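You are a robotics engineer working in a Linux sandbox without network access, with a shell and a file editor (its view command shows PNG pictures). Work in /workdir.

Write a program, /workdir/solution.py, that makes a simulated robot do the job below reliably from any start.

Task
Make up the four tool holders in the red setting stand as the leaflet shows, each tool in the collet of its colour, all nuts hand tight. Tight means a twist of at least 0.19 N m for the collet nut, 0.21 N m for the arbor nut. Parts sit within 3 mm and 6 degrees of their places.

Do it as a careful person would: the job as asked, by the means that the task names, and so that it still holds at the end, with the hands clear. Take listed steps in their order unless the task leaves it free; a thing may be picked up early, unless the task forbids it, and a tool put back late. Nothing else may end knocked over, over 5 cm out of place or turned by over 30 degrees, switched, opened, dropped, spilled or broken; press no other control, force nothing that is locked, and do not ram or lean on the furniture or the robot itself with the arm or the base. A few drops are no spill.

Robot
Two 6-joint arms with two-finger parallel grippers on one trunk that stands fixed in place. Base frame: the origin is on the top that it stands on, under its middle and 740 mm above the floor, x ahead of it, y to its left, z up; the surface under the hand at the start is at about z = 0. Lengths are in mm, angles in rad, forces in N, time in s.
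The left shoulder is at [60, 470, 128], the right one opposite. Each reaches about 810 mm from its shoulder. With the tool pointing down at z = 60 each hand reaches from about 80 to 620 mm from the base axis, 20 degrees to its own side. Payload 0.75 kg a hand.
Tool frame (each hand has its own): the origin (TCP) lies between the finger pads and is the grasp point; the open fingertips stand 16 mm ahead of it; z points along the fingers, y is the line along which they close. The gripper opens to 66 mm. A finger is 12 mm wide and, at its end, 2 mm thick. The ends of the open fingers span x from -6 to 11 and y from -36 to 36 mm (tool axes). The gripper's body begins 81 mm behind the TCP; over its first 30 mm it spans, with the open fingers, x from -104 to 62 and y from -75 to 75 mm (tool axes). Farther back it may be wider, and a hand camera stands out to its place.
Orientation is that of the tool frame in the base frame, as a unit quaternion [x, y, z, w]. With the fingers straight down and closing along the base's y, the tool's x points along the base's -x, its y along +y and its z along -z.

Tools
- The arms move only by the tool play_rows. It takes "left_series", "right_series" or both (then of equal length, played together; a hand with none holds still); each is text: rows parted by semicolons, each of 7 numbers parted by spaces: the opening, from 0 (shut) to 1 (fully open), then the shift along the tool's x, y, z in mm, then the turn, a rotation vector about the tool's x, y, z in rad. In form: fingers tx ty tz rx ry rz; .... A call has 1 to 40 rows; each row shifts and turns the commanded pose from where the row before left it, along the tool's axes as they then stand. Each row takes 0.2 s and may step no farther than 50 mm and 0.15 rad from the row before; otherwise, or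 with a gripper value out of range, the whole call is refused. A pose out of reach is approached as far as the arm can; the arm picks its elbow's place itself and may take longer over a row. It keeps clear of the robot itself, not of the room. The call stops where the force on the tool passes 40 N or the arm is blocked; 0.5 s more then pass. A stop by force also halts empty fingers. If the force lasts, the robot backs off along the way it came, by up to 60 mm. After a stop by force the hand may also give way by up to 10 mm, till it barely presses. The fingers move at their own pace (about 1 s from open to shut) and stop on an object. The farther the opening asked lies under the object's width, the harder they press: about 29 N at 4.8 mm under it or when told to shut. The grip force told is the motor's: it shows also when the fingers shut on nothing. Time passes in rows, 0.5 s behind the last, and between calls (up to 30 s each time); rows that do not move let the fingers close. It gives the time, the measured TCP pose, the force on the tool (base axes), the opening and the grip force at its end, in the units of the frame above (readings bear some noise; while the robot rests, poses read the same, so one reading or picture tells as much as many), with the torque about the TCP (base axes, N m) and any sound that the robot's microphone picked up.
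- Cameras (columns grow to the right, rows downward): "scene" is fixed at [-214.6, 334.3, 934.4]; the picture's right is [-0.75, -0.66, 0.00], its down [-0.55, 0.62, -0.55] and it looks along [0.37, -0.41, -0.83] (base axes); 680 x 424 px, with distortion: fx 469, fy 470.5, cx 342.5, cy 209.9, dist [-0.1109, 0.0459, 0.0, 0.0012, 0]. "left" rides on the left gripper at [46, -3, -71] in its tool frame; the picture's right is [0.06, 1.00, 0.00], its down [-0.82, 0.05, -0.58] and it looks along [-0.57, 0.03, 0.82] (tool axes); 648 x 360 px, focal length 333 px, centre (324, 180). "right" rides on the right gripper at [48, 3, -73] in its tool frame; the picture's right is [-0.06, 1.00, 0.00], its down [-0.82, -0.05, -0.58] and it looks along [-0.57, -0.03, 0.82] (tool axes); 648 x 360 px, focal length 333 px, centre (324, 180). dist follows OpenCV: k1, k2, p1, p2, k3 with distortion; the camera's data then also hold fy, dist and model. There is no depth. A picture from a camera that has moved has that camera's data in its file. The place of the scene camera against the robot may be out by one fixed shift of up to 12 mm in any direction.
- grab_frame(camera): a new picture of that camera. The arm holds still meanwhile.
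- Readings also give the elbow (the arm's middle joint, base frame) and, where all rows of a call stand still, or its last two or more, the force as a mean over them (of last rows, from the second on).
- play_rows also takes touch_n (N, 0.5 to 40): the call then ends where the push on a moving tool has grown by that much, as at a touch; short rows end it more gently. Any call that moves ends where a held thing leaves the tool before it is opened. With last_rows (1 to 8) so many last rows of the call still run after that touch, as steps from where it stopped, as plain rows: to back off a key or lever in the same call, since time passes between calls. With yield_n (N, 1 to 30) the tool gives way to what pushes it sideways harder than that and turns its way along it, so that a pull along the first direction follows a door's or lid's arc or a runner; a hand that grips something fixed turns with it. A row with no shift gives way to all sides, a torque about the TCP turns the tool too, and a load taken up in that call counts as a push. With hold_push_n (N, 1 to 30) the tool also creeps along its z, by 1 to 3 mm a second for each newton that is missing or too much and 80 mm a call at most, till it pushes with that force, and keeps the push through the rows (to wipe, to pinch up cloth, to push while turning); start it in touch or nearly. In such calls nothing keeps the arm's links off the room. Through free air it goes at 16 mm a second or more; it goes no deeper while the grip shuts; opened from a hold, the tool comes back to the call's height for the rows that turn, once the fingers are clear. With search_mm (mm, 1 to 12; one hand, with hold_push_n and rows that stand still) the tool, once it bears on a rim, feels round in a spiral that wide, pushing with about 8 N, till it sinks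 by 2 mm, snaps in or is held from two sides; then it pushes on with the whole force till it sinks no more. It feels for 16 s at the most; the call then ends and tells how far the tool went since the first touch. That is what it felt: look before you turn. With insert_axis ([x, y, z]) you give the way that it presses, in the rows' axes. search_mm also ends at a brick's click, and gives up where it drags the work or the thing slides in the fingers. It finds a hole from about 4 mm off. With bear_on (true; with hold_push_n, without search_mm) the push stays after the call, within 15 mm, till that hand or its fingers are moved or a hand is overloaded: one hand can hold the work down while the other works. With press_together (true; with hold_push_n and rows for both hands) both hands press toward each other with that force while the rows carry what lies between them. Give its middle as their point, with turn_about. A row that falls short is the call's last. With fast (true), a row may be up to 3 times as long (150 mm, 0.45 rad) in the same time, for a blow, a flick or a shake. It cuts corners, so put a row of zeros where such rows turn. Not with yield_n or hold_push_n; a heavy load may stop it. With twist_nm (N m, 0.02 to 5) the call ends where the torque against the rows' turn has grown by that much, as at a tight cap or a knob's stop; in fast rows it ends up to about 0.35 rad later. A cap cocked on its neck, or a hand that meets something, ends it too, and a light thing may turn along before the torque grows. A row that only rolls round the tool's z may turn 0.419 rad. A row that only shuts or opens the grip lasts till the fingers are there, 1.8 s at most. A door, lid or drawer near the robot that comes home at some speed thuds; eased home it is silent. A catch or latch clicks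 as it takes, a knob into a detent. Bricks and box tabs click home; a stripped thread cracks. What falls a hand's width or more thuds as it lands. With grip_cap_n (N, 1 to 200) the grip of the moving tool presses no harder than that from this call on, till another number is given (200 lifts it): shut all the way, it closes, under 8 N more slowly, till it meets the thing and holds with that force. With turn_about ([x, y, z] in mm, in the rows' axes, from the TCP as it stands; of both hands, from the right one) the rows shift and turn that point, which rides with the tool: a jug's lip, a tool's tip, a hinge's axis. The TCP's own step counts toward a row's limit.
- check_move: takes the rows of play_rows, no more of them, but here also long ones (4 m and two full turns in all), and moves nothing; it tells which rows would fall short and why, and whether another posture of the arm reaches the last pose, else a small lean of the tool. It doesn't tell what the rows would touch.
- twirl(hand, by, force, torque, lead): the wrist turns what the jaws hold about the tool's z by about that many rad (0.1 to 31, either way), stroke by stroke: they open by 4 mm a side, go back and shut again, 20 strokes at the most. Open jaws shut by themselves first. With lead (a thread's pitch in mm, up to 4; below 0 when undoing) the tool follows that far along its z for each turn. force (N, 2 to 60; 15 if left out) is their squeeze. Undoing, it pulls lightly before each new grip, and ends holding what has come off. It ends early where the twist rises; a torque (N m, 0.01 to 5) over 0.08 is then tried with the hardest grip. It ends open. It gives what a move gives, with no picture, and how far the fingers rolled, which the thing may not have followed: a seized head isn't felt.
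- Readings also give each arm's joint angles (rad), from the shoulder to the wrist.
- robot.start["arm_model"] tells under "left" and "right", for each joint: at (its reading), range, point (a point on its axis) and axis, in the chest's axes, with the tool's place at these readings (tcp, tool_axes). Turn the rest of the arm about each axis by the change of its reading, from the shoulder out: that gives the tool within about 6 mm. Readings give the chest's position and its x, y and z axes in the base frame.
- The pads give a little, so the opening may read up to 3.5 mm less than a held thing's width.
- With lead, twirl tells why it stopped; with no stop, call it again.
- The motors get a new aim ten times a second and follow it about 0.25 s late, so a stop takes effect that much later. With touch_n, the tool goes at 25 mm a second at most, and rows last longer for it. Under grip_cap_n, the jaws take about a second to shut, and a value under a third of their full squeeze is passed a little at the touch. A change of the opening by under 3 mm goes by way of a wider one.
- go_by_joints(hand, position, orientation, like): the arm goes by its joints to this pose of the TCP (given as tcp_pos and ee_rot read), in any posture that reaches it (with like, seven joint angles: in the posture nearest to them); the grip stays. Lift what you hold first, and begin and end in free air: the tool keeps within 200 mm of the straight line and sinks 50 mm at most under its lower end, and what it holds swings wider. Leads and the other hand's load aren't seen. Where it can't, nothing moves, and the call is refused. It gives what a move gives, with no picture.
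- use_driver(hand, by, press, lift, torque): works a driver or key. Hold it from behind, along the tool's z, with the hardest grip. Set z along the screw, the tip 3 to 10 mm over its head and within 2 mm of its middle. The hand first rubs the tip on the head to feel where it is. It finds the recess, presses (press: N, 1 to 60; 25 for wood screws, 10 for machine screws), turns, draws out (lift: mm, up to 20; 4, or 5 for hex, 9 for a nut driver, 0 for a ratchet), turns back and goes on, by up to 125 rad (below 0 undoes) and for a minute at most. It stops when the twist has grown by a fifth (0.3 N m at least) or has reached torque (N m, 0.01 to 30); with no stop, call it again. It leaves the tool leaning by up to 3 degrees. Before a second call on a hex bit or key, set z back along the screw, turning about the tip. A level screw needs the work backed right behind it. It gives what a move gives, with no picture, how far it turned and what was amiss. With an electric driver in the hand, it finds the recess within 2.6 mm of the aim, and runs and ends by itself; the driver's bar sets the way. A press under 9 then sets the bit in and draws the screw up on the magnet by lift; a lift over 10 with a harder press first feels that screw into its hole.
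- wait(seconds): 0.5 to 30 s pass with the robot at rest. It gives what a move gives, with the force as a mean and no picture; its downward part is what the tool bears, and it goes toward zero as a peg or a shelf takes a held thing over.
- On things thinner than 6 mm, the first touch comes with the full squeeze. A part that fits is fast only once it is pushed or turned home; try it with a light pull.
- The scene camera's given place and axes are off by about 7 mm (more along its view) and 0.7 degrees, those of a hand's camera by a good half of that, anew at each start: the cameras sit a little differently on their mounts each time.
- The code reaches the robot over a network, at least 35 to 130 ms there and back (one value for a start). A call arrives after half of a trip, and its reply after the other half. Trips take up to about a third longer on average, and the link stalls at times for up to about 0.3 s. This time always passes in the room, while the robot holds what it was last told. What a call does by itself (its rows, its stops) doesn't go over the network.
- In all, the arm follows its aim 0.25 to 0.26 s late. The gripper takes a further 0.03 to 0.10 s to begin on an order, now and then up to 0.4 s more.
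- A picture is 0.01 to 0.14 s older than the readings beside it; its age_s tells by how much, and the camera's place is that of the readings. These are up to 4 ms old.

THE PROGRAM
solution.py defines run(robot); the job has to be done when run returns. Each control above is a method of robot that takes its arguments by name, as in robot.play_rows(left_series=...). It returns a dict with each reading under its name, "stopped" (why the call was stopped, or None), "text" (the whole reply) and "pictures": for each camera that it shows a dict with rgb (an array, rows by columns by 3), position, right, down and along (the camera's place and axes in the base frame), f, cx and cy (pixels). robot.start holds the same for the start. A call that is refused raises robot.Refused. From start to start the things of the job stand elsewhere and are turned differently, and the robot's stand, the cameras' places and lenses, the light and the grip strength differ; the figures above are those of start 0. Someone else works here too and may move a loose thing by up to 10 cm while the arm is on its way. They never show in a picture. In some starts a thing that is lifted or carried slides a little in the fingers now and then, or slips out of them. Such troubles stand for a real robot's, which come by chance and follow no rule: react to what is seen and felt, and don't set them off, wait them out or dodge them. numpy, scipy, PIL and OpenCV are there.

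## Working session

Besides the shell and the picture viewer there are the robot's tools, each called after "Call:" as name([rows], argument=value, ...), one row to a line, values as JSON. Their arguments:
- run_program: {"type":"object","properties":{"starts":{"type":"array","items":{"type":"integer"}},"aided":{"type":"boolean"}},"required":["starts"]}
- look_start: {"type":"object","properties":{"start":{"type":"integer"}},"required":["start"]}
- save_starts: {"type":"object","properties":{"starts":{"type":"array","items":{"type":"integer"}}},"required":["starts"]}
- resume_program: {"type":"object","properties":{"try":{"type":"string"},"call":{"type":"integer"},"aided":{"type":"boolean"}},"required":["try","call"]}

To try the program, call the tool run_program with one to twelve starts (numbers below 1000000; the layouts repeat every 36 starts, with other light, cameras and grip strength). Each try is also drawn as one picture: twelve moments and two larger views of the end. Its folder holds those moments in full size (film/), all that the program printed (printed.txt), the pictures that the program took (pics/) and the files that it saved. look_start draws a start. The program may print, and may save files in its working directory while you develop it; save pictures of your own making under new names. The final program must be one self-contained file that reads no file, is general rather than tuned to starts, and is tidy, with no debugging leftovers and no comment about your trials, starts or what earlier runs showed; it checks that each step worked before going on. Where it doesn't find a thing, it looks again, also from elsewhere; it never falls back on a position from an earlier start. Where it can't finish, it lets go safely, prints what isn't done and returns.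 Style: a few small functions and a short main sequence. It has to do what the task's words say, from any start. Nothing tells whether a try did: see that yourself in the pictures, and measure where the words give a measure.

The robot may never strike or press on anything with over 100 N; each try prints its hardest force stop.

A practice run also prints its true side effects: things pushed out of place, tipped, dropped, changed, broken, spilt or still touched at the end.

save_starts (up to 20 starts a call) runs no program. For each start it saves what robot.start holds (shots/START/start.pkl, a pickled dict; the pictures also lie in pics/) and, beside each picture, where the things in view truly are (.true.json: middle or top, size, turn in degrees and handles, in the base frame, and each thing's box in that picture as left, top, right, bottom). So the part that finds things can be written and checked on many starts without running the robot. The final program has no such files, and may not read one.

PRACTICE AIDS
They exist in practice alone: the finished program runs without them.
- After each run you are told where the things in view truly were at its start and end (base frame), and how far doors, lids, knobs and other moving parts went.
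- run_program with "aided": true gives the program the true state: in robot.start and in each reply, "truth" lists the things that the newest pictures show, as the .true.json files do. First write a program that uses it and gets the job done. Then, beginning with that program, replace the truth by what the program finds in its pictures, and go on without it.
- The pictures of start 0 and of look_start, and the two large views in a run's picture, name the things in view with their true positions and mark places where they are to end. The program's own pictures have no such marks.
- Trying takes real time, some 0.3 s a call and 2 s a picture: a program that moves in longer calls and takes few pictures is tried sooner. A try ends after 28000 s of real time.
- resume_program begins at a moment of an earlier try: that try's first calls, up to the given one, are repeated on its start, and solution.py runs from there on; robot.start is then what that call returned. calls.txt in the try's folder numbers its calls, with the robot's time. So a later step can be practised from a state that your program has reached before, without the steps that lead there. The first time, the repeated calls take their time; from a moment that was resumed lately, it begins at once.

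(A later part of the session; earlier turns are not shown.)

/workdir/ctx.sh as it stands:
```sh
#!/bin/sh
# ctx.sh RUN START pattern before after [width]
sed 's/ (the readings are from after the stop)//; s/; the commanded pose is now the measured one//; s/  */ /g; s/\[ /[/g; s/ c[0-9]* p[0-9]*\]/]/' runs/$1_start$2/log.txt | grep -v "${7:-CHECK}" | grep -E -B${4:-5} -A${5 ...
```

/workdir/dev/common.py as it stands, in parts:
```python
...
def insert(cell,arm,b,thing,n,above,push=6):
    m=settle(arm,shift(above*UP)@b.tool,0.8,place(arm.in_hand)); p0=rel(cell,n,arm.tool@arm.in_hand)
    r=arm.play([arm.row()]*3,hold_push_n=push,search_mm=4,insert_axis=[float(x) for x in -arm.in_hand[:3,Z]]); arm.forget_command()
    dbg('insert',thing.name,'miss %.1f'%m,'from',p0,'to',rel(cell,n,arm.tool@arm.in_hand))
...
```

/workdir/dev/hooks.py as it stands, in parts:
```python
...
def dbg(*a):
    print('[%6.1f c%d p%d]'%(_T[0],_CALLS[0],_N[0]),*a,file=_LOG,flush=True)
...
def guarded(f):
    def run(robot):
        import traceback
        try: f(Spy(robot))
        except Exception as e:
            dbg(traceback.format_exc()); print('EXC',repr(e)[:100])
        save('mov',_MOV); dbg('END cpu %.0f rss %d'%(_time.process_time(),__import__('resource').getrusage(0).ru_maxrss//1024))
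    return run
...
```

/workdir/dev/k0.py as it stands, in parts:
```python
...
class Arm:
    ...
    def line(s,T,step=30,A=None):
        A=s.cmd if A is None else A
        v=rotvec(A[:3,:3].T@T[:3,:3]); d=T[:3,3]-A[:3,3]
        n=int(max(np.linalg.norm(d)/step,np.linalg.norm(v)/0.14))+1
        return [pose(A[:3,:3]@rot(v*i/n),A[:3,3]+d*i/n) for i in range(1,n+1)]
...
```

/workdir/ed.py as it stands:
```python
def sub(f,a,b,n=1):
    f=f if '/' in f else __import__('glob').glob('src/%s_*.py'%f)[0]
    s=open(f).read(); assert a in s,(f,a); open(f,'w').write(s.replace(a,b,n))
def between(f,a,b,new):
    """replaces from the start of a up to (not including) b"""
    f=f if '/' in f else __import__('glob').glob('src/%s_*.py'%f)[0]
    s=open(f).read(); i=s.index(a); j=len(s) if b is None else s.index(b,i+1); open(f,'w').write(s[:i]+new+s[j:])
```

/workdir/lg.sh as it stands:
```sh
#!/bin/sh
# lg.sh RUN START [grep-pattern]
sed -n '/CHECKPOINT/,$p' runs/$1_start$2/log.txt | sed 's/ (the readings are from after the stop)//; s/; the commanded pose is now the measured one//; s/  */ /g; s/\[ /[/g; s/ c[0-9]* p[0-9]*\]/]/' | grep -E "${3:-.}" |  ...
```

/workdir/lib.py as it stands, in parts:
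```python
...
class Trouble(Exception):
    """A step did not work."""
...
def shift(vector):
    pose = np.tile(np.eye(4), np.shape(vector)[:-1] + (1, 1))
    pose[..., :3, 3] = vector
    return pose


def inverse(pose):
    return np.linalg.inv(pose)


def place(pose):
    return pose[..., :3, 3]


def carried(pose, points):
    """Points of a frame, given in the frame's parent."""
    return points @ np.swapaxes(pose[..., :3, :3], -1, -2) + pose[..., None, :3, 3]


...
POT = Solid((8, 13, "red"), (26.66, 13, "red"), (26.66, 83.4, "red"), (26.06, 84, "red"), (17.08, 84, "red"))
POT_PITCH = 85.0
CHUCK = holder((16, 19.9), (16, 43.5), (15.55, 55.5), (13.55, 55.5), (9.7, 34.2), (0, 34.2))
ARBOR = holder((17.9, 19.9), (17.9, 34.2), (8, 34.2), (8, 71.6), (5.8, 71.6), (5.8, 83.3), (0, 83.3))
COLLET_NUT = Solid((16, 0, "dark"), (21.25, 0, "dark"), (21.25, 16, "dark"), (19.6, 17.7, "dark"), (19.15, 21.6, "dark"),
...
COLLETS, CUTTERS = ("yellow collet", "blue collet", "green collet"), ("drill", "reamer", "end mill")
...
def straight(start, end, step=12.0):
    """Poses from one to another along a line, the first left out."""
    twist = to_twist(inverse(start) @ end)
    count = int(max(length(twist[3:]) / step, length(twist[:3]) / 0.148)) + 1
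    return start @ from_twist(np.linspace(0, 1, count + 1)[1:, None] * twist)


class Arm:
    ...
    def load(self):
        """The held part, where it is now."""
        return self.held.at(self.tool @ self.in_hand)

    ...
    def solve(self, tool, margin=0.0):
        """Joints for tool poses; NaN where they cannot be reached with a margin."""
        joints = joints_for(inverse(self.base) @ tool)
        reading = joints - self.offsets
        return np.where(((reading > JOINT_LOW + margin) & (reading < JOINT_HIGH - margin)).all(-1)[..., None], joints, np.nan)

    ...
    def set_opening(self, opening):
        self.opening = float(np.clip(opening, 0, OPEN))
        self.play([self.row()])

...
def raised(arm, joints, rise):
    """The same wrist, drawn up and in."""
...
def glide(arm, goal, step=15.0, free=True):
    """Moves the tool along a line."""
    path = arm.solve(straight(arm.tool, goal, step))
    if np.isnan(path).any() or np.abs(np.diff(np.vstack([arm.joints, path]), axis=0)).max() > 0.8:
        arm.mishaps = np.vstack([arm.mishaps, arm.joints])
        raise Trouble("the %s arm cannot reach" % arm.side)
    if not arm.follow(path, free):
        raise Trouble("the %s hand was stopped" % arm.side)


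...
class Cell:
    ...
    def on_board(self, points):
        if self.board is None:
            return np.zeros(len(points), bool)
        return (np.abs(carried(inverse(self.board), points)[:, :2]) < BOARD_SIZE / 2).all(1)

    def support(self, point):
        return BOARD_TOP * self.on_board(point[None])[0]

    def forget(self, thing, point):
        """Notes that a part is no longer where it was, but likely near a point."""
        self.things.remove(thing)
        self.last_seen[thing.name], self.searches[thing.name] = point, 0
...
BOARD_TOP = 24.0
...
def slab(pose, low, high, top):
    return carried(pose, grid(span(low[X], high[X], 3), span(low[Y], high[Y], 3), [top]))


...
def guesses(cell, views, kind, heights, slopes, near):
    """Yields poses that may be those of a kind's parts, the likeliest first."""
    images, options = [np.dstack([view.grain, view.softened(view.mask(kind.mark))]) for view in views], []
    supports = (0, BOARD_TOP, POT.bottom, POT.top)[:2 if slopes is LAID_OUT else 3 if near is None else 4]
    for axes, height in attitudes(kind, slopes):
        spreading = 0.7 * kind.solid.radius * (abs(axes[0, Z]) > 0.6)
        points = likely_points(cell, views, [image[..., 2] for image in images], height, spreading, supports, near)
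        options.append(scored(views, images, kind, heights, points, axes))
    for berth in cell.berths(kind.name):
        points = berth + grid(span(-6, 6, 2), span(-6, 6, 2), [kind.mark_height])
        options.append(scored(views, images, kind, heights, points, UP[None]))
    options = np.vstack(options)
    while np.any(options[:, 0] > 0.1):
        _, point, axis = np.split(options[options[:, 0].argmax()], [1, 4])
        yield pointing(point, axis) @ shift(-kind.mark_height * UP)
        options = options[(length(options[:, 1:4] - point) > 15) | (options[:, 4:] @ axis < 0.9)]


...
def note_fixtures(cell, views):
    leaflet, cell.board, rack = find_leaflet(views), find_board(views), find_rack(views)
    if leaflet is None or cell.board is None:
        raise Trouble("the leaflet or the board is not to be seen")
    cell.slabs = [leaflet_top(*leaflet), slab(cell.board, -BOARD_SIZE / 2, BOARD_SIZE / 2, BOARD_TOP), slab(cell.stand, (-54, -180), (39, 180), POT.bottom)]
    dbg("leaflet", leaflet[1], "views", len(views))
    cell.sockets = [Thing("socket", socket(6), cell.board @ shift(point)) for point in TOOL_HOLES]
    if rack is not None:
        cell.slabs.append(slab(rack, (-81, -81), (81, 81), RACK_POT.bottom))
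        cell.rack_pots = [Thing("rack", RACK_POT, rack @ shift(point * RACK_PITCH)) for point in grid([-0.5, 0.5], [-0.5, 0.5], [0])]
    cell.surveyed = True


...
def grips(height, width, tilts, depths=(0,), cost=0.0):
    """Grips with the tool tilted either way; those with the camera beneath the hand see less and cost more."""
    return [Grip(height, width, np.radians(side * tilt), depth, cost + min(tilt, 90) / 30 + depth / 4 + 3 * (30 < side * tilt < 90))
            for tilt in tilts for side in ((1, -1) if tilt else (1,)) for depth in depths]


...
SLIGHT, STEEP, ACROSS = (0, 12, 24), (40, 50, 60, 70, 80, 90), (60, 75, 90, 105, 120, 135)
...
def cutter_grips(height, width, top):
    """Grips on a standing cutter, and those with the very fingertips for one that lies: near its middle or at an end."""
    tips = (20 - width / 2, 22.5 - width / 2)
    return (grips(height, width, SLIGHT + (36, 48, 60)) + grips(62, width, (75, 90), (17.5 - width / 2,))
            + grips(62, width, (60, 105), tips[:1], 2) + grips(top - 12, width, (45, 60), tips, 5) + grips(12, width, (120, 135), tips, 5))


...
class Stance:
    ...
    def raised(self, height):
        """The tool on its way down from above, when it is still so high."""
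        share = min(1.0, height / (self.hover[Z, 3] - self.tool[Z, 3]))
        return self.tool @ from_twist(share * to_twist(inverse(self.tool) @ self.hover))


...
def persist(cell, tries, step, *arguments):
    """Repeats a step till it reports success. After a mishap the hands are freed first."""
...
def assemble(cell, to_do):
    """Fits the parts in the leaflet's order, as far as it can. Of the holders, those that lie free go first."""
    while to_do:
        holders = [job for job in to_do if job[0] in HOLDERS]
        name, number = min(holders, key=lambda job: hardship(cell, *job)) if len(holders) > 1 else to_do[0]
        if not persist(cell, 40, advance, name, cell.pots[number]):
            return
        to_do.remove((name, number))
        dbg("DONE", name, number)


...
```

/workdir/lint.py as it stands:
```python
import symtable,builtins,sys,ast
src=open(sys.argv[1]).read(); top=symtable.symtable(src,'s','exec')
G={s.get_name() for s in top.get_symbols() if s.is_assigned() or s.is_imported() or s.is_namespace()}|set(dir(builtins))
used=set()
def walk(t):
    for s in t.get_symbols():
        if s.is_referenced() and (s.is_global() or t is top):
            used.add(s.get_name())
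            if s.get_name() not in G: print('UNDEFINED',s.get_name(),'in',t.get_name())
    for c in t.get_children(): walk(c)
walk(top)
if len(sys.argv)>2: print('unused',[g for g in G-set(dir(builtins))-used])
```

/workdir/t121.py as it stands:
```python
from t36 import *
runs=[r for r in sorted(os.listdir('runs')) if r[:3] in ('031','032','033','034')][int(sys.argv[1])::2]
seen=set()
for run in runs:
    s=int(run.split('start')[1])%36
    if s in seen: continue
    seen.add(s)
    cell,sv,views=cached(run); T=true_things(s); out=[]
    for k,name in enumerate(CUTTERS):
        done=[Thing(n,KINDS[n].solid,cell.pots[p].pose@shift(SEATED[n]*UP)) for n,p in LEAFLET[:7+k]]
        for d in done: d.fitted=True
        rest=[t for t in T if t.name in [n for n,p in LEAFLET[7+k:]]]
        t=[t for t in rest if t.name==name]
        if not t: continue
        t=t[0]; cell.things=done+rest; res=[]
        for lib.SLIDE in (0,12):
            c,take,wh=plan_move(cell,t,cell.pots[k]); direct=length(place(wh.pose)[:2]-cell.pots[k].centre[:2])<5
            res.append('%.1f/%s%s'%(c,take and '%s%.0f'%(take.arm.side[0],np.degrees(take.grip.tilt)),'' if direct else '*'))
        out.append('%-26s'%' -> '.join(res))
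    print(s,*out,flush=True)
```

```bash
cd /workdir && cat > tmp/e97.py <<'EOF'
import sys; sys.path.insert(0,'.')
from ed import *
sub('i','''    tips = (20 - width / 2, 22.5 - width / 2)
    return (grips(height, width, SLIGHT + (36, 48, 60)) + grips(62, width, (75, 90), (17.5 - width / 2,))
            + grips(62, width, (60, 105), tips[:1], 2) + grips(top - 12, width, (45, 60), tips, 5) + grips(12, width, (120, 135), tips, 5))
''','''    tips = 20 - width / 2
    return (grips(height, width, SLIGHT + (36, 48, 60)) + grips(62, width, (75, 90), (tips - 2.5,)) + grips(62, width, (60, 105), (tips,), 2)
            + grips(top - 12, width, (45, 60), (tips + 0.5,), 5) + grips(12, width, (120, 135), (tips,), 5))
''')
sub('f','''    def support(self, point):
        return BOARD_TOP * self.on_board(point[None])[0]
''','''    def support(self, point):
        """The height of the stand's plate, the board or the table under a point."""
        spot = carried(inverse(self.stand), point[None])[0]
        on_plate = np.all((PLATE[0] < spot[:2]) & (spot[:2] < PLATE[1])) and spot[Z] > PLATE_TOP
        return PLATE_TOP if on_plate else BOARD_TOP * self.on_board(point[None])[0]
''')
sub('b','''POT_PITCH = 85.0
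''','''POT_PITCH = 85.0
PLATE, PLATE_TOP = np.array([(-54, -180), (39, 180)]), 12.0   # two corners of the plate under the pots, and its height
''')
sub('h','slab(cell.stand, (-54, -180), (39, 180), POT.bottom)]','slab(cell.stand, *PLATE, PLATE_TOP)]')
sub('h','(0, BOARD_TOP, POT.bottom, POT.top)','(0, BOARD_TOP, PLATE_TOP, POT.top)')
sub('j','persist(cell, 40, advance','persist(cell, 70, advance')
EOF
python tmp/e97.py; cat src/[a-z]_*.py > lib.py; rm -f tmp/fix_037*.pkl
(timeout 500 python t131.py 0 > tmp/o0.txt 2>&1 & timeout 500 python t131.py 1 > tmp/o1.txt 2>&1; wait); cat tmp/o0.txt tmp/o1.txt | cut -c1-120
```

```text
1 end mill gap 1 yaw -0.18 off -14 flip 0 cost 40.7 r h12 t-120 d14.0 take 13.3 [  90.66 -169.34    6.  ] 2s
1 drill gap 0 yaw 0.33 off 3 flip 1 cost 46.3 r h83 t-60 d16.5 take 18.0 [ 153.59 -106.41    4.  ] 2s
1 end mill gap 2 yaw 0.03 off 13 flip 0 cost 27.9 l h71 t-45 d14.5 take 16.9 direct 2s
1 end mill gap 2 yaw 0.29 off -14 flip 0 cost 41.0 r h12 t-135 d14.0 take 13.4 [  90.66 -169.34    6.  ] 2s
3 end mill gap 2 yaw -0.26 off 11 flip 0 cost 28.5 l h71 t-60 d14.5 take 17.5 direct 2s
3 reamer gap 0 yaw -0.06 off -14 flip 0 cost 40.1 l h12 t-120 d15.0 take 12.6 [160.  80.   5.] 2s
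3 drill gap 0 yaw 0.14 off 4 flip 0 cost 42.7 l h12 t-135 d16.0 take 13.9 [160.   82.5   4. ] 2s
3 reamer gap 2 yaw 0.40 off 14 flip 0 cost 40.1 l h88 t-60 d15.5 take 12.5 [195.36  94.64   5.  ] 2s
5 reamer gap 2 yaw 0.12 off 6 flip 1 cost 40.4 l h88 t-60 d15.5 take 12.8 [155.36  94.64   5.  ] 2s
5 reamer gap 2 yaw 0.18 off 1 flip 0 cost 41.3 l h12 t-135 d15.0 take 13.1 [ 84.64 165.36   5.  ] 3s
5 reamer gap 0 yaw -0.01 off 12 flip 0 cost 24.7 l h62 t-60 d15.0 take 16.6 direct 2s
5 end mill gap 1 yaw 0.06 off -5 flip 0 cost 34.5 l h71 t-60 d14.5 take 23.5 direct 2s
7 end mill gap 1 yaw -0.13 off -3 flip 0 cost 34.5 l h71 t-60 d14.5 take 23.5 direct 2s
7 end mill gap 0 yaw 0.10 off -12 flip 0 cost 52.4 l h71 t45 d14.5 take 22.4 [370.  -41.5   6. ] 2s
7 reamer gap 2 yaw 0.23 off -8 flip 1 cost 42.5 l h12 t-120 d15.0 take 13.2 [370.  50.   5.] 2s
7 end mill gap 0 yaw -0.13 off -10 flip 0 cost 49.0 r h12 t120 d14.0 take 20.9 [370.  -41.5   6. ] 2s
9 end mill gap 1 yaw 0.24 off -8 flip 1 cost 42.9 l h12 t-120 d14.0 take 15.5 [ 90.66 169.34   6.  ] 2s
9 drill gap 1 yaw -0.24 off -12 flip 0 cost 41.4 l h12 t-135 d16.0 take 12.5 [ 86.41 173.59   4.  ] 2s
9 reamer gap 1 yaw -0.16 off 5 flip 1 cost 39.9 l h88 t-60 d15.5 take 12.8 [155.36 104.64   5.  ] 2s
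9 drill gap 2 yaw -0.11 off -12 flip 1 cost 41.5 l h12 t-120 d16.0 take 12.6 [ 86.41 173.59   4.  ] 2s
2 reamer gap 1 yaw 0.36 off -11 flip 1 cost 42.0 l h12 t-120 d15.0 take 14.5 [160.  80.   5.] 2s
2 end mill gap 0 yaw -0.06 off 10 flip 0 cost 24.0 r h71 t-45 d14.5 take 13.4 direct 2s
2 drill gap 1 yaw 0.04 off -14 flip 1 cost 42.0 l h12 t-120 d16.0 take 13.7 [160.   82.5   4. ] 2s
2 end mill gap 2 yaw -0.14 off 9 flip 1 cost 27.1 l h71 t-60 d14.5 take 16.0 direct 2s
4 drill gap 0 yaw -0.04 off -11 flip 0 cost 41.7 l h12 t-120 d16.0 take 12.8 [ 86.41 173.59   4.  ] 2s
4 reamer gap 2 yaw -0.19 off 8 flip 0 cost 39.8 l h88 t-60 d15.5 take 12.7 [155.36 104.64   5.  ] 2s
4 drill gap 0 yaw -0.01 off 14 flip 1 cost 21.7 l h62 t-60 d16.0 take 13.3 direct 2s
4 end mill gap 0 yaw 0.03 off -7 flip 1 cost 34.5 l h71 t-60 d14.5 take 23.5 direct 3s
6 end mill gap 0 yaw 0.38 off 0 flip 0 cost inf None direct 0s
6 drill gap 1 yaw 0.22 off 3 flip 1 cost 47.1 l h83 t-60 d16.5 take 16.5 [350.  -47.5   4. ] 2s
6 end mill gap 2 yaw -0.37 off 1 flip 1 cost 55.3 l h71 t45 d14.5 take 23.4 [350.  -41.5   6. ] 2s
6 reamer gap 1 yaw 0.11 off 11 flip 0 cost 42.7 l h88 t-60 d15.5 take 12.7 [350. -50.   5.] 2s
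8 drill gap 1 yaw -0.19 off 10 flip 1 cost 41.3 r h83 t-60 d16.5 take 13.0 [193.59 -96.41   4.  ] 2s
8 reamer gap 2 yaw 0.20 off -11 flip 1 cost 41.4 l h12 t120 d15.0 take 13.6 [160. -80.   5.] 2s
8 reamer gap 2 yaw 0.15 off 9 flip 1 cost 39.9 r h88 t-60 d15.5 take 12.7 [195.36 -94.64   5.  ] 2s
8 drill gap 1 yaw -0.25 off -13 flip 1 cost 41.4 r h12 t-120 d16.0 take 12.7 [160.  -82.5   4. ] 2s
10 drill gap 2 yaw 0.29 off 11 flip 0 cost 41.1 l h83 t-60 d16.5 take 12.7 [193.59  96.41   4.  ] 2s
10 reamer gap 1 yaw -0.39 off 4 flip 0 cost 48.8 l h12 t-135 d15.0 take 21.2 [160.  80.   5.] 2s
10 drill gap 2 yaw 0.27 off -7 flip 0 cost 41.7 l h12 t-135 d16.0 take 13.4 [160.   82.5   4. ] 2s
10 drill gap 2 yaw 0.24 off 14 flip 1 cost 41.2 l h83 t-60 d16.5 take 12.8 [193.59  96.41   4.  ] 2s
```

```bash
cd /workdir && cat > tmp/e98.py <<'EOF'
import sys; sys.path.insert(0,'.')
from ed import *
sub('i','grips(top - 12, width, (45, 60), (tips + 0.5,), 5) + grips(12, width, (120, 135), (tips,), 5))','grips(top - 10, width, (45, 60), (tips + 0.5,), 5) + grips(10, width, (120, 135), (tips,), 5))')
EOF
python tmp/e98.py; cat src/[a-z]_*.py > lib.py; sed -i 's/for lib.SLIDE in (0,12)/for lib.SLIDE in (12,)/' t121.py
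(timeout 500 python t121.py 0 > tmp/o0.txt 2>&1 & timeout 500 python t121.py 1 > tmp/o1.txt 2>&1; wait); cat tmp/o0.txt tmp/o1.txt | sort -n -u | tr -s ' ' | paste - - ; cat dev/r10.py
```

```text
0 4.4/r-48 1.9/r24 0.8/r12 	1 1.8/r24 0.0/r0 0.0/r0 
2 5.7/r-60 3.5/r-36 1.7/r24 	3 6.2/r-36* 4.7/r-48 3.3/r-36 
4 5.6/r-60 3.5/r-36 1.7/r24 	5 5.6/r-60 3.4/r-36 0.8/r12 
6 5.6/r-60 3.4/r-36 0.8/r12 	7 5.6/r-60 3.4/r-36 0.8/r12 
8 1.9/r24 0.1/r0 0.0/r0 	9 6.1/r-36* 4.6/r-48 3.2/r-36 
10 4.4/r-48 1.9/r24 0.8/r12 	11 0.2/r0 0.0/r0 
12 0.0/r0 0.0/r0 0.0/r0 	13 4.5/r-48 1.9/r24 0.8/r12 
14 6.1/r-36* 4.6/r-48 3.2/r-36 	15 0.0/r0 0.0/r0 0.0/r0 
16 1.8/r24 0.0/r0 	17 1.9/r24 0.1/r0 0.0/r0 
18 3.2/r-36 0.9/r12 0.0/r0 	19 3.1/r-36 0.8/r12 0.0/r0 
20 3.1/r-36 0.8/r12 0.0/r0 	21 4.5/r-48 3.3/r-36 0.8/r12 
22 4.5/r-48 1.9/r24 0.8/r12 	23 1.9/r24 
24 1.8/r24 0.2/r0 0.0/r0 	26 0.0/r0 0.0/r0 0.0/r0 
27 0.0/r0 0.1/r0 0.0/r0 	29 1.8/r24 0.1/r0 0.0/r0 
30 0.0/r0 0.0/r0 	32 6.1/r-36* 4.6/r-48 3.1/r-36 
33 4.4/r-48 1.9/r24 0.8/r12 	34 6.2/r-36* 4.7/r-48 3.3/r-36 
35 6.1/r-36* 5.5/r-60 3.1/r-36 	
_START=int(_os.getcwd().split('start')[-1]) if 'start' in _os.getcwd() else 0
_DROPS={20:['reamer'],21:['end mill'],22:['collet nut'],23:['spacer'],24:['brush'],26:['washer'],27:['arbor nut'],30:['collet nut','reamer'],31:['green collet','arbor nut']}.get(_START,[])
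_rng=np.random.default_rng(_START)
_f2=Arm.follow
def follow2(s,path,free=True,**kw):
    if s.held is not None and s.held.name in _DROPS and len(path)>7 and free and length(np.diff(place(s.tool_at(np.array(path)[[0,-1]])),axis=0))[0]>100:
        _DROPS.remove(s.held.name); k=max(1,int(len(path)*_rng.uniform(0.05,0.9))); _f2(s,path[:k])
        dbg('INJECTED DROP',s.held.name,s.load.centre); s.set_opening(s.gap+14); s.set_opening(0); return False
    return _f2(s,path,free,**kw)
Arm.follow=follow2
run=guarded(run)
```

```bash
cd /workdir && ./ctx.sh 037 113 "cannot reach" 14 14 170; echo ------; ./lg.sh 037 117 "TROUBLE|stopped" 200
```

```text
[1096.2] TRUE collet nut [254.0, -149.0, 35.0] yaw 86.0 tilt 0 [24.0, 46.0]
[1096.2] PLAN collet nut cost 2.7 take 0.6 from [255.01 -146.96 34.59] to [245.34 38.04 137. ] [0. 0. 1.]
[1099.0] look collet nut pic [117] match 0.53 [-1.01 0.03 0.33] at [254.01 -146.94 24.11] [-0. 0. 1.]
[1099.0] look collet nut pic [116, 117] match 0.51 [-0.68 -0.24 0.87] at [254.34 -147.21 24.65] [-0. 0. 1.]
[1102.8] settle 3 [-0.41 0.14 1.38]
[1105.8] settle 3 [-0.34 1.05 0.32]
[1107.5] gripped collet nut right h 20 tilt 0 gap 41.1
[1109.3] load collet nut pic 118 share 0.49 gap 41.1 [0.07 -0.01 -0.02 -0.55 -0.18 -0.69]
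[1109.3] believed [255.01 -148.28 91.24] tilt 0.4
[1109.3] TRUE collet nut [255.0, -150.0, 91.0] yaw 86.0 tilt 0 [80.0, 102.0]
[1112.8] load collet nut pic 119 share 0.47 gap 41.1 [0.05 -0. 0. -0.23 0.04 0.24]
[1112.8] believed [245.61 37.87 225.19] tilt 5.4
[1112.8] TRUE collet nut [246.0, 37.0, 228.0] yaw 160.0 tilt 6 [214.0, 241.0]
[1112.8] target share 0.36 [-0.41 -1.18 -0. ]
[1112.8] TROUBLE the right arm cannot reach 
[1114.9] CALL play_rows [] stopped None | right hand out of reach, approached as far as the arm can: row 1 (row 1: the arm is stretched; short by 7.0 mm and 0.0 rad) F[-0
[1123.5] CALL play_rows [] stopped stopped in row 26 (right hand): the held thing left the tool | heard: thud F[0.3, -0.7, -0.9] T[0.06, 0.02, -0.03] gap 0.0
[1123.5] TROUBLE in recover the right arm was stopped on its way
[1127.0] SEARCH collet nut
[1135.7] follow up collet nut 0.62 [120.17 39.71 13.92]
[1146.3] found collet nut 0.58 [121.11 39.98 9.94] [0. 0. 1.]
[1151.4] look collet nut pic [123] match 0.59 [-0.21 -0.06 0.4 ] at [120.88 39.9 -0.46] [0. 0. 1.]
[1151.4] TRUE collet nut [120.0, 39.0, 11.0] yaw 25.0 tilt 0 [0.0, 22.0]
[1151.4] PLAN collet nut cost 0.8 take 0.8 from [120.9 39.91 10.34] to [245.34 38.04 137. ] [0. 0. 1.]
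[1153.0] look collet nut pic [124] match 0.58 [-0.01 -0.28 0. ] at [120.87 39.63 -0.46] [0. 0. 1.]
[1153.0] look collet nut pic [123, 124] match 0.59 [0.01 -0.17 0. ] at [120.88 39.74 -0.46] [0. 0. 1.]
[1156.1] settle 2 [1.11 0.1 -2.34]
[1159.9] settle 4 [0.42 -0.4 -0.36]
[1161.6] gripped collet nut left h 20 tilt 0 gap 42.5
------
[227.3] TROUBLE the arbor was not where it had been 
[279.2] CALL play_rows [] stopped stopped in row 19 (left hand): the held thing left the tool | F[0.4, 0.9, 0.6] T[0.02, -0.03, -0.09] gap 0.0
[279.2] TROUBLE the left arm was stopped on its way 
[354.3] CALL play_rows [] stopped stopped in row 4 (left hand): the force on the tool passed its limit at 43 N | F[1.2, -1.2, 0.4] T[0.11, -0.01, -0.05] gap 12.2
[354.3] TROUBLE the left hand was stopped 
[425.2] CALL play_rows ['twist_nm', 'hold_push_n'] stopped stopped in row 17 (left hand): the torque grew by the amount asked | F[1.3, -0.4, 0.5] T[-0.06, -0.06, -0.04] gap 35.6
[500.1] CALL play_rows ['twist_nm', 'hold_push_n'] stopped stopped in row 20 (left hand): the torque grew by the amount asked | F[-0.1, -0.6, -3.2] T[0.02, 0.01, -0.02] gap 31.2
[566.6] CALL play_rows ['twist_nm', 'hold_push_n'] stopped stopped in row 16 (left hand): the torque grew by the amount asked | F[-1.9, 0.7, -1.2] T[-0.12, 0.02, -0.08] gap 31.3
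[627.1] CALL play_rows ['twist_nm', 'hold_push_n'] stopped stopped in row 20 (left hand): the torque grew by the amount asked | F[-0.8, -0.5, -3.2] T[-0.06, -0.04, -0.06] gap 31.4
[1052.1] CALL play_rows ['twist_nm'] stopped stopped in row 19 (left hand): the torque grew by the amount asked | F[-2.4, 3.6, 3.3] T[0.04, 0.06, -0.34] gap 41.4
[1202.7] CALL play_rows ['twist_nm'] stopped stopped in row 19 (left hand): the torque grew by the amount asked | F[-1.2, 1.0, -0.1] T[-0.09, 0.0, -0.08] gap 41.7
[1354.2] CALL play_rows ['twist_nm'] stopped stopped in row 18 (left hand): the torque grew by the amount asked | F[-0.6, -0.1, 1.9] T[-0.01, 0.04, -0.18] gap 41.9
[1411.3] CALL play_rows ['hold_push_n', 'search_mm', 'insert_axis'] stopped stopped in row 3 (right hand): it sank and bears again, or is held from two sides | the right tool went since the first touc
[1430.4] CALL play_rows [] stopped stopped in row 6 (right hand): the held thing left the tool | F[0.2, 0.7, 1.6] T[-0.03, 0.03, 0.01] gap 0.0
[1430.4] TROUBLE the right hand was stopped 
[1625.8] CALL play_rows ['twist_nm'] stopped stopped in row 23 (right hand): the torque grew by the amount asked | F[-1.1, -1.5, 0.2] T[0.05, 0.02, -0.34] gap 29.9
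```

```bash
cd /workdir && ./ctx.sh 037 117 "passed its limit" 48 14 170 "settle"; ./ctx.sh 037 117 "1430.4. CALL" 16 10 170
```

```text
[191.1] holder chuck lead -0.14 [438.93 204.13 23.4 ]
[191.1] holder chuck lead -0.14 [263.28 403.57 22.23]
[202.7] look arbor pic [37] match 0.39 [-0.48 -0.25 0.1 ] at [498.28 518.9 22.64] [-0.23 -0.97 -0.02]
[202.7] TRUE brush arbor [504.0, 511.0, 22.0] yaw 76.0 tilt 90 [0.0, 43.0]
[202.7] PLAN arbor cost 8.5 take 4.2 from [496.78 512.42 22.51] to [289.63 2.25 99. ] [0. 0. 1.]
[208.4] look arbor pic [38] match 0.00 [-0.82 2.66 0.17] at [496.84 521.67 22.84] [-0.13 -0.99 -0.02]
[213.4] look arbor pic [39] match 0.00 [6.51 0.67 0.53] at [504.73 519.57 23.38] [-0.22 -0.97 -0.05]
[216.4] look arbor pic [40] match 0.00 [-8.6 -0.16 0.27] at [489.29 518.81 23.05] [-0.17 -0.99 -0.04]
[220.6] look arbor pic [41] match 0.00 [-0.06 0.78 -0.02] at [498.18 519.68 22.59] [-0.22 -0.98 -0.02]
[220.6] TRUE brush arbor [512.0, 435.0, 22.0] yaw 73.0 tilt 90 [0.0, 43.0]
[220.6] SEARCH arbor
[220.6] follow up arbor 0.35 [505.03 440.27 24.89]
[227.3] found arbor 0.46 [504.75 435.42 20.1 ] [-0.27 -0.96 0. ]
[227.3] TROUBLE the arbor was not where it had been 
[243.5] look arbor pic [44] match 0.51 [-0.33 1.68 2.21] at [506.2 443.52 22.33] [-0.27 -0.96 -0. ]
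[243.5] TRUE brush arbor [512.0, 435.0, 22.0] yaw 73.0 tilt 90 [0.0, 43.0]
[243.5] PLAN arbor cost 15.1 take 10.2 from [504.42 437.11 22.31] to [289.63 2.25 99. ] [0. 0. 1.]
[258.6] look arbor pic [45] match 0.57 [-0.16 -1.39 0. ] at [506.06 442.12 22.34] [-0.27 -0.96 -0. ]
[258.6] look arbor pic [44, 45] match 0.54 [-0.17 -0.58 0.05] at [506.05 442.93 22.4 ] [-0.27 -0.96 -0.01]
[263.8] gripped arbor left h 10 tilt -70 gap 45.3
[265.6] load arbor pic 46 share 0.70 gap 45.3 [-0.01 0.53 0.09 0.77 0.23 1.55]
[265.6] believed [504.09 436.31 77.75] tilt 89.9
[265.6] TRUE brush arbor [512.0, 435.0, 78.0] yaw -16.0 tilt 90 [57.0, 100.0]
[279.2] CALL play_rows [] stopped stopped in row 19 (left hand): the held thing left the tool | F[0.4, 0.9, 0.6] T[0.02, -0.03, -0.09] gap 0.0
[279.2] TROUBLE the left arm was stopped on its way 
[283.7] SEARCH arbor
[291.0] follow up arbor 0.28 [384.24 -1.13 22.5 ]
[301.5] gone yellow collet [416.22 54.95 16.88]
[301.5] found arbor 0.39 [383.03 -3.33 22.72] [0.4 0.92 -0.01]
[301.5] SEARCH yellow collet
[315.0] follow up yellow collet 0.57 [428.47 52.26 28. ]
[322.2] found yellow collet 0.63 [428.19 51.08 16.62] [-0. 0. 1.]
[328.2] look arbor pic [53] match 0.39 [0.63 -0.55 -0.21] at [380.98 -9.97 22.64] [0.4 0.92 -0.02]
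[328.2] TRUE brush arbor [388.0, -4.0, 23.0] yaw 156.0 tilt 90 [-8.0, 53.0]
[328.2] PLAN arbor cost 7.5 take 5.1 from [383.66 -3.88 22.51] to [289.63 2.25 99. ] [0. 0. 1.]
[332.8] look arbor pic [54] match 0.56 [-0.75 -0.86 1.08] at [380.29 -10.86 23.67] [0.39 0.92 -0.01]
[332.8] look arbor pic [53, 54] match 0.47 [-0.5 0.2 0.62] at [380.5 -9.78 23.25] [0.4 0.92 -0.02]
[338.8] gripped arbor left h 10 tilt -60 gap 43.9
[340.6] load arbor pic 55 share 0.56 gap 43.9 [-0.19 0.34 -0.33 -0.96 0.02 -0.33]
[340.6] believed [384.87 -6.11 80.44] tilt 91.2
[340.6] TRUE brush arbor [389.0, -6.0, 80.0] yaw 156.0 tilt 91 [49.0, 111.0]
[347.0] load arbor pic 56 share 0.70 gap 43.9 [0.01 -0.99 0. -0.88 0.16 0.95]
[347.0] believed [290.15 2.78 175.35] tilt 0.9
[347.0] TRUE brush arbor [293.0, 3.0, 176.0] yaw 169.0 tilt 1 [98.0, 253.0]
[347.0] target share 0.35 [1.06 0.04 0.1 ]
[349.4] load arbor pic 57 share 0.71 gap 43.9 [-0.06 0.37 -0.1 0.26 0.04 -0.15]
[349.4] believed [290.02 1.58 147.27] tilt 0.8
[349.4] TRUE brush arbor [293.0, 2.0, 148.0] yaw 168.0 tilt 2 [70.0, 226.0]
[354.3] CALL play_rows [] stopped stopped in row 4 (left hand): the force on the tool passed its limit at 43 N | F[1.2, -1.2, 0.4] T[0.11, -0.01, -0.05] gap 12.2
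[354.3] TROUBLE the left hand was stopped 
[358.9] SEARCH arbor
[363.0] follow up arbor 0.53 [289.07 2.72 100.9 ]
[373.2] found arbor 0.50 [288.84 2.24 98.31] [0. 0. 1.]
[386.9] look arbor pic [61] match 0.55 [-0.3 -0.41 0.27] at [288.49 1.8 91.93] [0.01 0.01 1. ]
[386.9] TRUE brush arbor [293.0, 3.0, 99.0] yaw 168.0 tilt 0 [22.0, 176.0]
[386.9] PLAN arbor cost 0.6 take 0.3 from [288.54 1.83 98.57] to [289.63 2.25 99. ] [0. 0. 1.]
[391.2] look arbor pic [62] match 0.57 [0.57 0.81 -0.15] at [289.08 2.57 91.77] [0. 0.01 1. ]
[391.2] look arbor pic [61, 62] match 0.55 [0.24 1.09 1.01] at [288.75 2.83 92.94] [0. 0.01 1. ]
[397.5] gripped arbor left h 32 tilt 0 gap 34.9
[399.9] load arbor pic 63 share 0.54 gap 34.9 [-0.01 0.68 0. -0.58 0.28 0.01]
[399.9] believed [291.77 2.36 180.78] tilt 0.4
[399.9] TRUE brush arbor [295.0, 2.0, 181.0] yaw 168.0 tilt 0 [104.0, 258.0]
[401.4] load arbor pic 64 share 0.53 gap 34.9 [-0. -0. 0. -0.01 0. 0.01]
[1411.3] felt in [0.59 0.7 -0.02]
[1411.3] put at [0.59 0.69 -0.02]
[1411.3] TRUE spacer sleeve [295.0, 3.0, 127.0] yaw -95.0 tilt 2 [118.0, 135.0]
[1413.1] let go [0.8 1.26 0.98]
[1418.7] look spacer pic [154] match 0.55 [0.81 0.33 0.48] at [290.41 2.53 118.48] [0. 0.01 1. ]
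[1418.7] TRUE spacer sleeve [295.0, 3.0, 126.0] yaw -95.0 tilt 0 [118.0, 134.0]
[1418.7] SEAT spacer [0.78 0.29 0.48] tilt 0.4
[1418.7] DONE spacer 3
[1421.3] look brush pic [155] match 0.64 [-0.08 1.46 -0.17] at [201.34 -199.74 24.14] [-0. 0. 1.]
[1421.3] TRUE deburring brush [206.0, -200.0, 31.0] yaw -87.0 tilt 0 [24.0, 38.0]
[1421.3] PLAN brush cost 0.0 take 0.0 from [201.34 -199.74 31.24] to [289.63 2.25 134. ] [0. 0. 1.]
[1423.4] look brush pic [156] match 0.67 [-0.57 -0.61 -0.6 ] at [200.75 -200.36 23.54] [0. 0. 1.]
[1423.4] look brush pic [155, 156] match 0.66 [-0.48 -0.86 0.71] at [200.87 -200.63 24.85] [-0. 0. 1.]
[1425.6] settle 1 [0.03 -0.43 -0.94]
[1426.8] settle 1 [0.1 -0.23 0.25]
[1428.3] gripped brush right h 19 tilt 0 gap 54.7
[1430.4] CALL play_rows [] stopped stopped in row 6 (right hand): the held thing left the tool | F[0.2, 0.7, 1.6] T[-0.03, 0.03, 0.01] gap 0.0
[1430.4] TROUBLE the right hand was stopped 
[1434.7] SEARCH brush
[1438.5] follow up brush 0.71 [200.59 -199.45 35.86]
[1443.4] found brush 0.56 [200.66 -199.14 30.51] [-0.01 0.03 1. ]
[1447.7] look brush pic [160] match 0.62 [-0.15 -0.01 0.57] at [200.56 -199.37 23.98] [-0.01 0.03 1. ]
[1447.7] TRUE deburring brush [206.0, -199.0, 31.0] yaw -86.0 tilt 0 [24.0, 38.0]
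[1447.7] PLAN brush cost 0.1 take 0.1 from [200.52 -199.15 31.08] to [289.63 2.25 134. ] [0. 0. 1.]
[1452.2] look brush pic [161] match 0.63 [0.55 0.35 0. ] at [201.11 -199.02 23.98] [-0.01 0.03 1. ]
[1452.2] look brush pic [160, 161] match 0.62 [0.4 0.08 0.01] at [200.95 -199.29 23.99] [-0.01 0.03 1. ]
[1454.4] settle 1 [-0.37 -0.68 -0.37]
```

```bash
cd /workdir && cat runs/03[2-7]_start*/log.txt | grep "TROUBLE" | sed 's/^\[[^]]*\] *//; s/left\|right/S/; s/yellow collet\|blue collet\|green collet/COLLET/; s/drill\|reamer\|end mill/CUTTER/' | cut -c1-80 | sort | uniq -c | sort -rn | head -30; grep -l "cannot reach" runs/03[2-7]_start*/log.txt; grep -c "left the tool" runs/03[2-7]_start*/log.txt | awk -F: '{s+=$2} END {print s, NR}'
```

```text
     32 TROUBLE there is no way to take the CUTTER 
     14 TROUBLE there is no way to take the CUTTER
     13 TROUBLE the S hand was stopped
     12 TROUBLE the S hand was stopped 
     10 TROUBLE the S arm was stopped on its way
      8 TROUBLE the S arm was stopped on its way 
      5 TROUBLE there is no way to take the COLLET 
      5 TROUBLE the CUTTER was not where it had been 
      4 TROUBLE the collet nut was not where it had been
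      4 TROUBLE the chuck cannot be given as it is held 
      4 TROUBLE the S arm cannot reach
      3 TROUBLE the chuck was not where it had been 
      3 TROUBLE the arbor was not where it had been 
      3 TROUBLE the arbor was not where it had been
      3 TROUBLE the CUTTER was not where it had been
      3 TROUBLE the COLLET was not where it had been 
      3 TROUBLE the COLLET was not where it had been
      2 TROUBLE there is no free way for the S arm
      2 TROUBLE the collet nut was not where it had been 
      2 TROUBLE the chuck has slipped out 
      2 TROUBLE the chuck cannot be given as it is held
      2 TROUBLE the COLLET has slipped out 
      2 TROUBLE in recover there is no place for the chuck
      2 TROUBLE in recover the S hand was stopped
      2 TROUBLE in recover the S arm was stopped on its way
      1 TROUBLE there is no free way for the S arm 
      1 TROUBLE the fingers missed the spacer 
      1 TROUBLE the fingers missed the chuck 
      1 TROUBLE the fingers missed the chuck
      1 TROUBLE the fingers missed the arbor 
runs/032_start59/log.txt
runs/033_start76/log.txt
runs/034_start91/log.txt
runs/037_start113/log.txt
43 60
```

```bash
cd /workdir && for r in "032 59" "033 76" "034 91"; do ./ctx.sh $r "cannot reach" 5 3 150; echo; done; grep -l "no way to take the .* collet" runs/03[2-7]_start*/log.txt
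```

```text
[611.8] TRUE green collet [431.0, 47.0, 72.0] yaw -28.0 tilt 1 [55.0, 90.0]
[615.9] load green collet pic 77 share 0.65 gap 23.9 [-0.17 -1.01 -0.02 -0.08 0.04 0.22]
[615.9] believed [302.8 -20.34 165.21] tilt 1.2
[615.9] TRUE green collet [297.0, -19.0, 165.0] yaw -95.0 tilt 1 [148.0, 182.0]
[615.9] target share 0.50 [1.12 1.32 -0.2 ]
[615.9] TROUBLE the left arm cannot reach
[617.9] CALL play_rows [] stopped None | left hand out of reach, approached as far as the arm can: row 1 (row 1: the arm is stretched; short by 8.0 mm
[621.9] load green collet pic 78 share 0.61 gap 23.9 [-0.05 0.09 -0. -0.1 -0.02 0. ]
[621.9] believed [158.84 -0.95 62.51] tilt 0.2
--
[799.8] slid to 5 [-0.84 0.98 7.05]
[800.8] slid to 0 [-0.07 1.34 1.47]
[800.8] put at [2.1 1.69 1.58]
[800.8] TRUE end mill [296.0, -12.0, 162.0] yaw -81.0 tilt 0 [120.0, 203.0]
[802.5] let go [-0.05 1.89 5.89]
[803.5] TROUBLE the right arm cannot reach
[810.5] look end mill pic [98] match 0.43 [0.63 0.9 -0.99] at [300.19 -13.1 117.01] [0. 0. 1.]
[810.5] TRUE end mill [295.0, -13.0, 160.0] yaw -77.0 tilt 0 [118.0, 201.0]
[810.5] SEAT end mill [0.5 0.88 -0.99] tilt 0.2

[220.4] put at [-0.74 -0.41 -0.86]
[220.4] TRUE collet chuck [294.0, 37.0, 93.0] yaw -7.0 tilt 1 [30.0, 157.0]
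[222.1] let go [-0.9 -1.91 0.51]
[233.7] look chuck pic [42] match 0.63 [-0.46 0.79 0.03] at [296.21 36.86 91.03] [-0.01 -0. 1. ]
[233.7] look chuck pic [42] match 0.63 [-0.46 0.79 0.03] at [296.21 36.86 91.03] [-0.01 -0. 1. ]
[235.1] TROUBLE the right arm cannot reach
[247.5] look chuck pic [43] match 0.58 [-0.28 -0.36 -1.11] at [296.06 36.55 89.92] [0.01 0. 1. ]
[247.5] look chuck pic [43] match 0.58 [-0.28 -0.36 -1.11] at [296.06 36.55 89.92] [0.01 0. 1. ]
[250.3] settle 1 [0.55 0.52 -2.48]

[563.0] TRUE collet chuck [246.0, 106.0, 126.0] yaw -157.0 tilt 3 [61.0, 191.0]
[571.5] settle 2 [0.58 0.43 0.23]
[571.5] put at [0.15 0.63 0.31]
[571.5] TRUE collet chuck [246.0, 108.0, 91.0] yaw -157.0 tilt 1 [27.0, 154.0]
[573.2] let go [-0.25 -0.5 2.12]
[574.3] TROUBLE the left arm cannot reach
[587.0] look chuck pic [77] match 0.59 [0.76 0.86 -0.53] at [247.5 106.57 90.47] [-0.01 0.01 1. ]
[587.0] look chuck pic [77] match 0.59 [0.76 0.86 -0.53] at [247.5 106.57 90.47] [-0.01 0.01 1. ]
[589.9] settle 1 [0.92 0.18 0.92]

runs/035_start97/log.txt
```

```bash
cd /workdir && cat > tmp/e99.py <<'EOF'
import sys; sys.path.insert(0,'.')
from ed import *
sub('e','''    """Moves the tool along a line."""
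    path = arm.solve(straight(arm.tool, goal, step))
''','''    """Moves the tool along a line, cutting across any stretch of it that is out of reach."""
    path = arm.solve(straight(arm.tool, goal, step))
    path = path[np.r_[np.isfinite(path[:-1, 0]), True]]
''')
EOF
python tmp/e99.py
cat > dev/r11.py <<'EOF'
_START=int(_os.getcwd().split('start')[-1]) if 'start' in _os.getcwd() else 0
_rng=np.random.default_rng(_START)
_DROPS=[CUTTERS[k] for k in _rng.permutation(3)[:2]]
_carry=carry
def carry(cell,arm,where):
    if arm.held.name in _DROPS and where.column and place(where.pose)[Z]>100:
        plan=_carry(cell,arm,where); _DROPS.remove(arm.held.name)
        side=_rng.choice([-1,1]); off=cell.stand[:3,:3]@np.array([_rng.uniform(-12,12),side*42,0])
        glide(arm,shift(off)@plan.raised(where.mouth+4))
        dbg('INJECTED DROP',arm.held.name,arm.load.centre); arm.set_opening(arm.gap+14); arm.set_opening(0)
        raise Trouble('injected')
    return _carry(cell,arm,where)
run=guarded(run)
EOF
./build.sh dev/r11.py; cat dev/r9.py; cat build.sh; cp -r src tmp/src_038
```

```text
UNDEFINED self in top
UNDEFINED self in top
UNDEFINED points in top
run=guarded(run)
#!/bin/sh
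cd /workdir; cat src/[a-z]_*.py > lib.py; cat lib.py dev/hooks.py "$@" > solution.py; python lint.py solution.py
```

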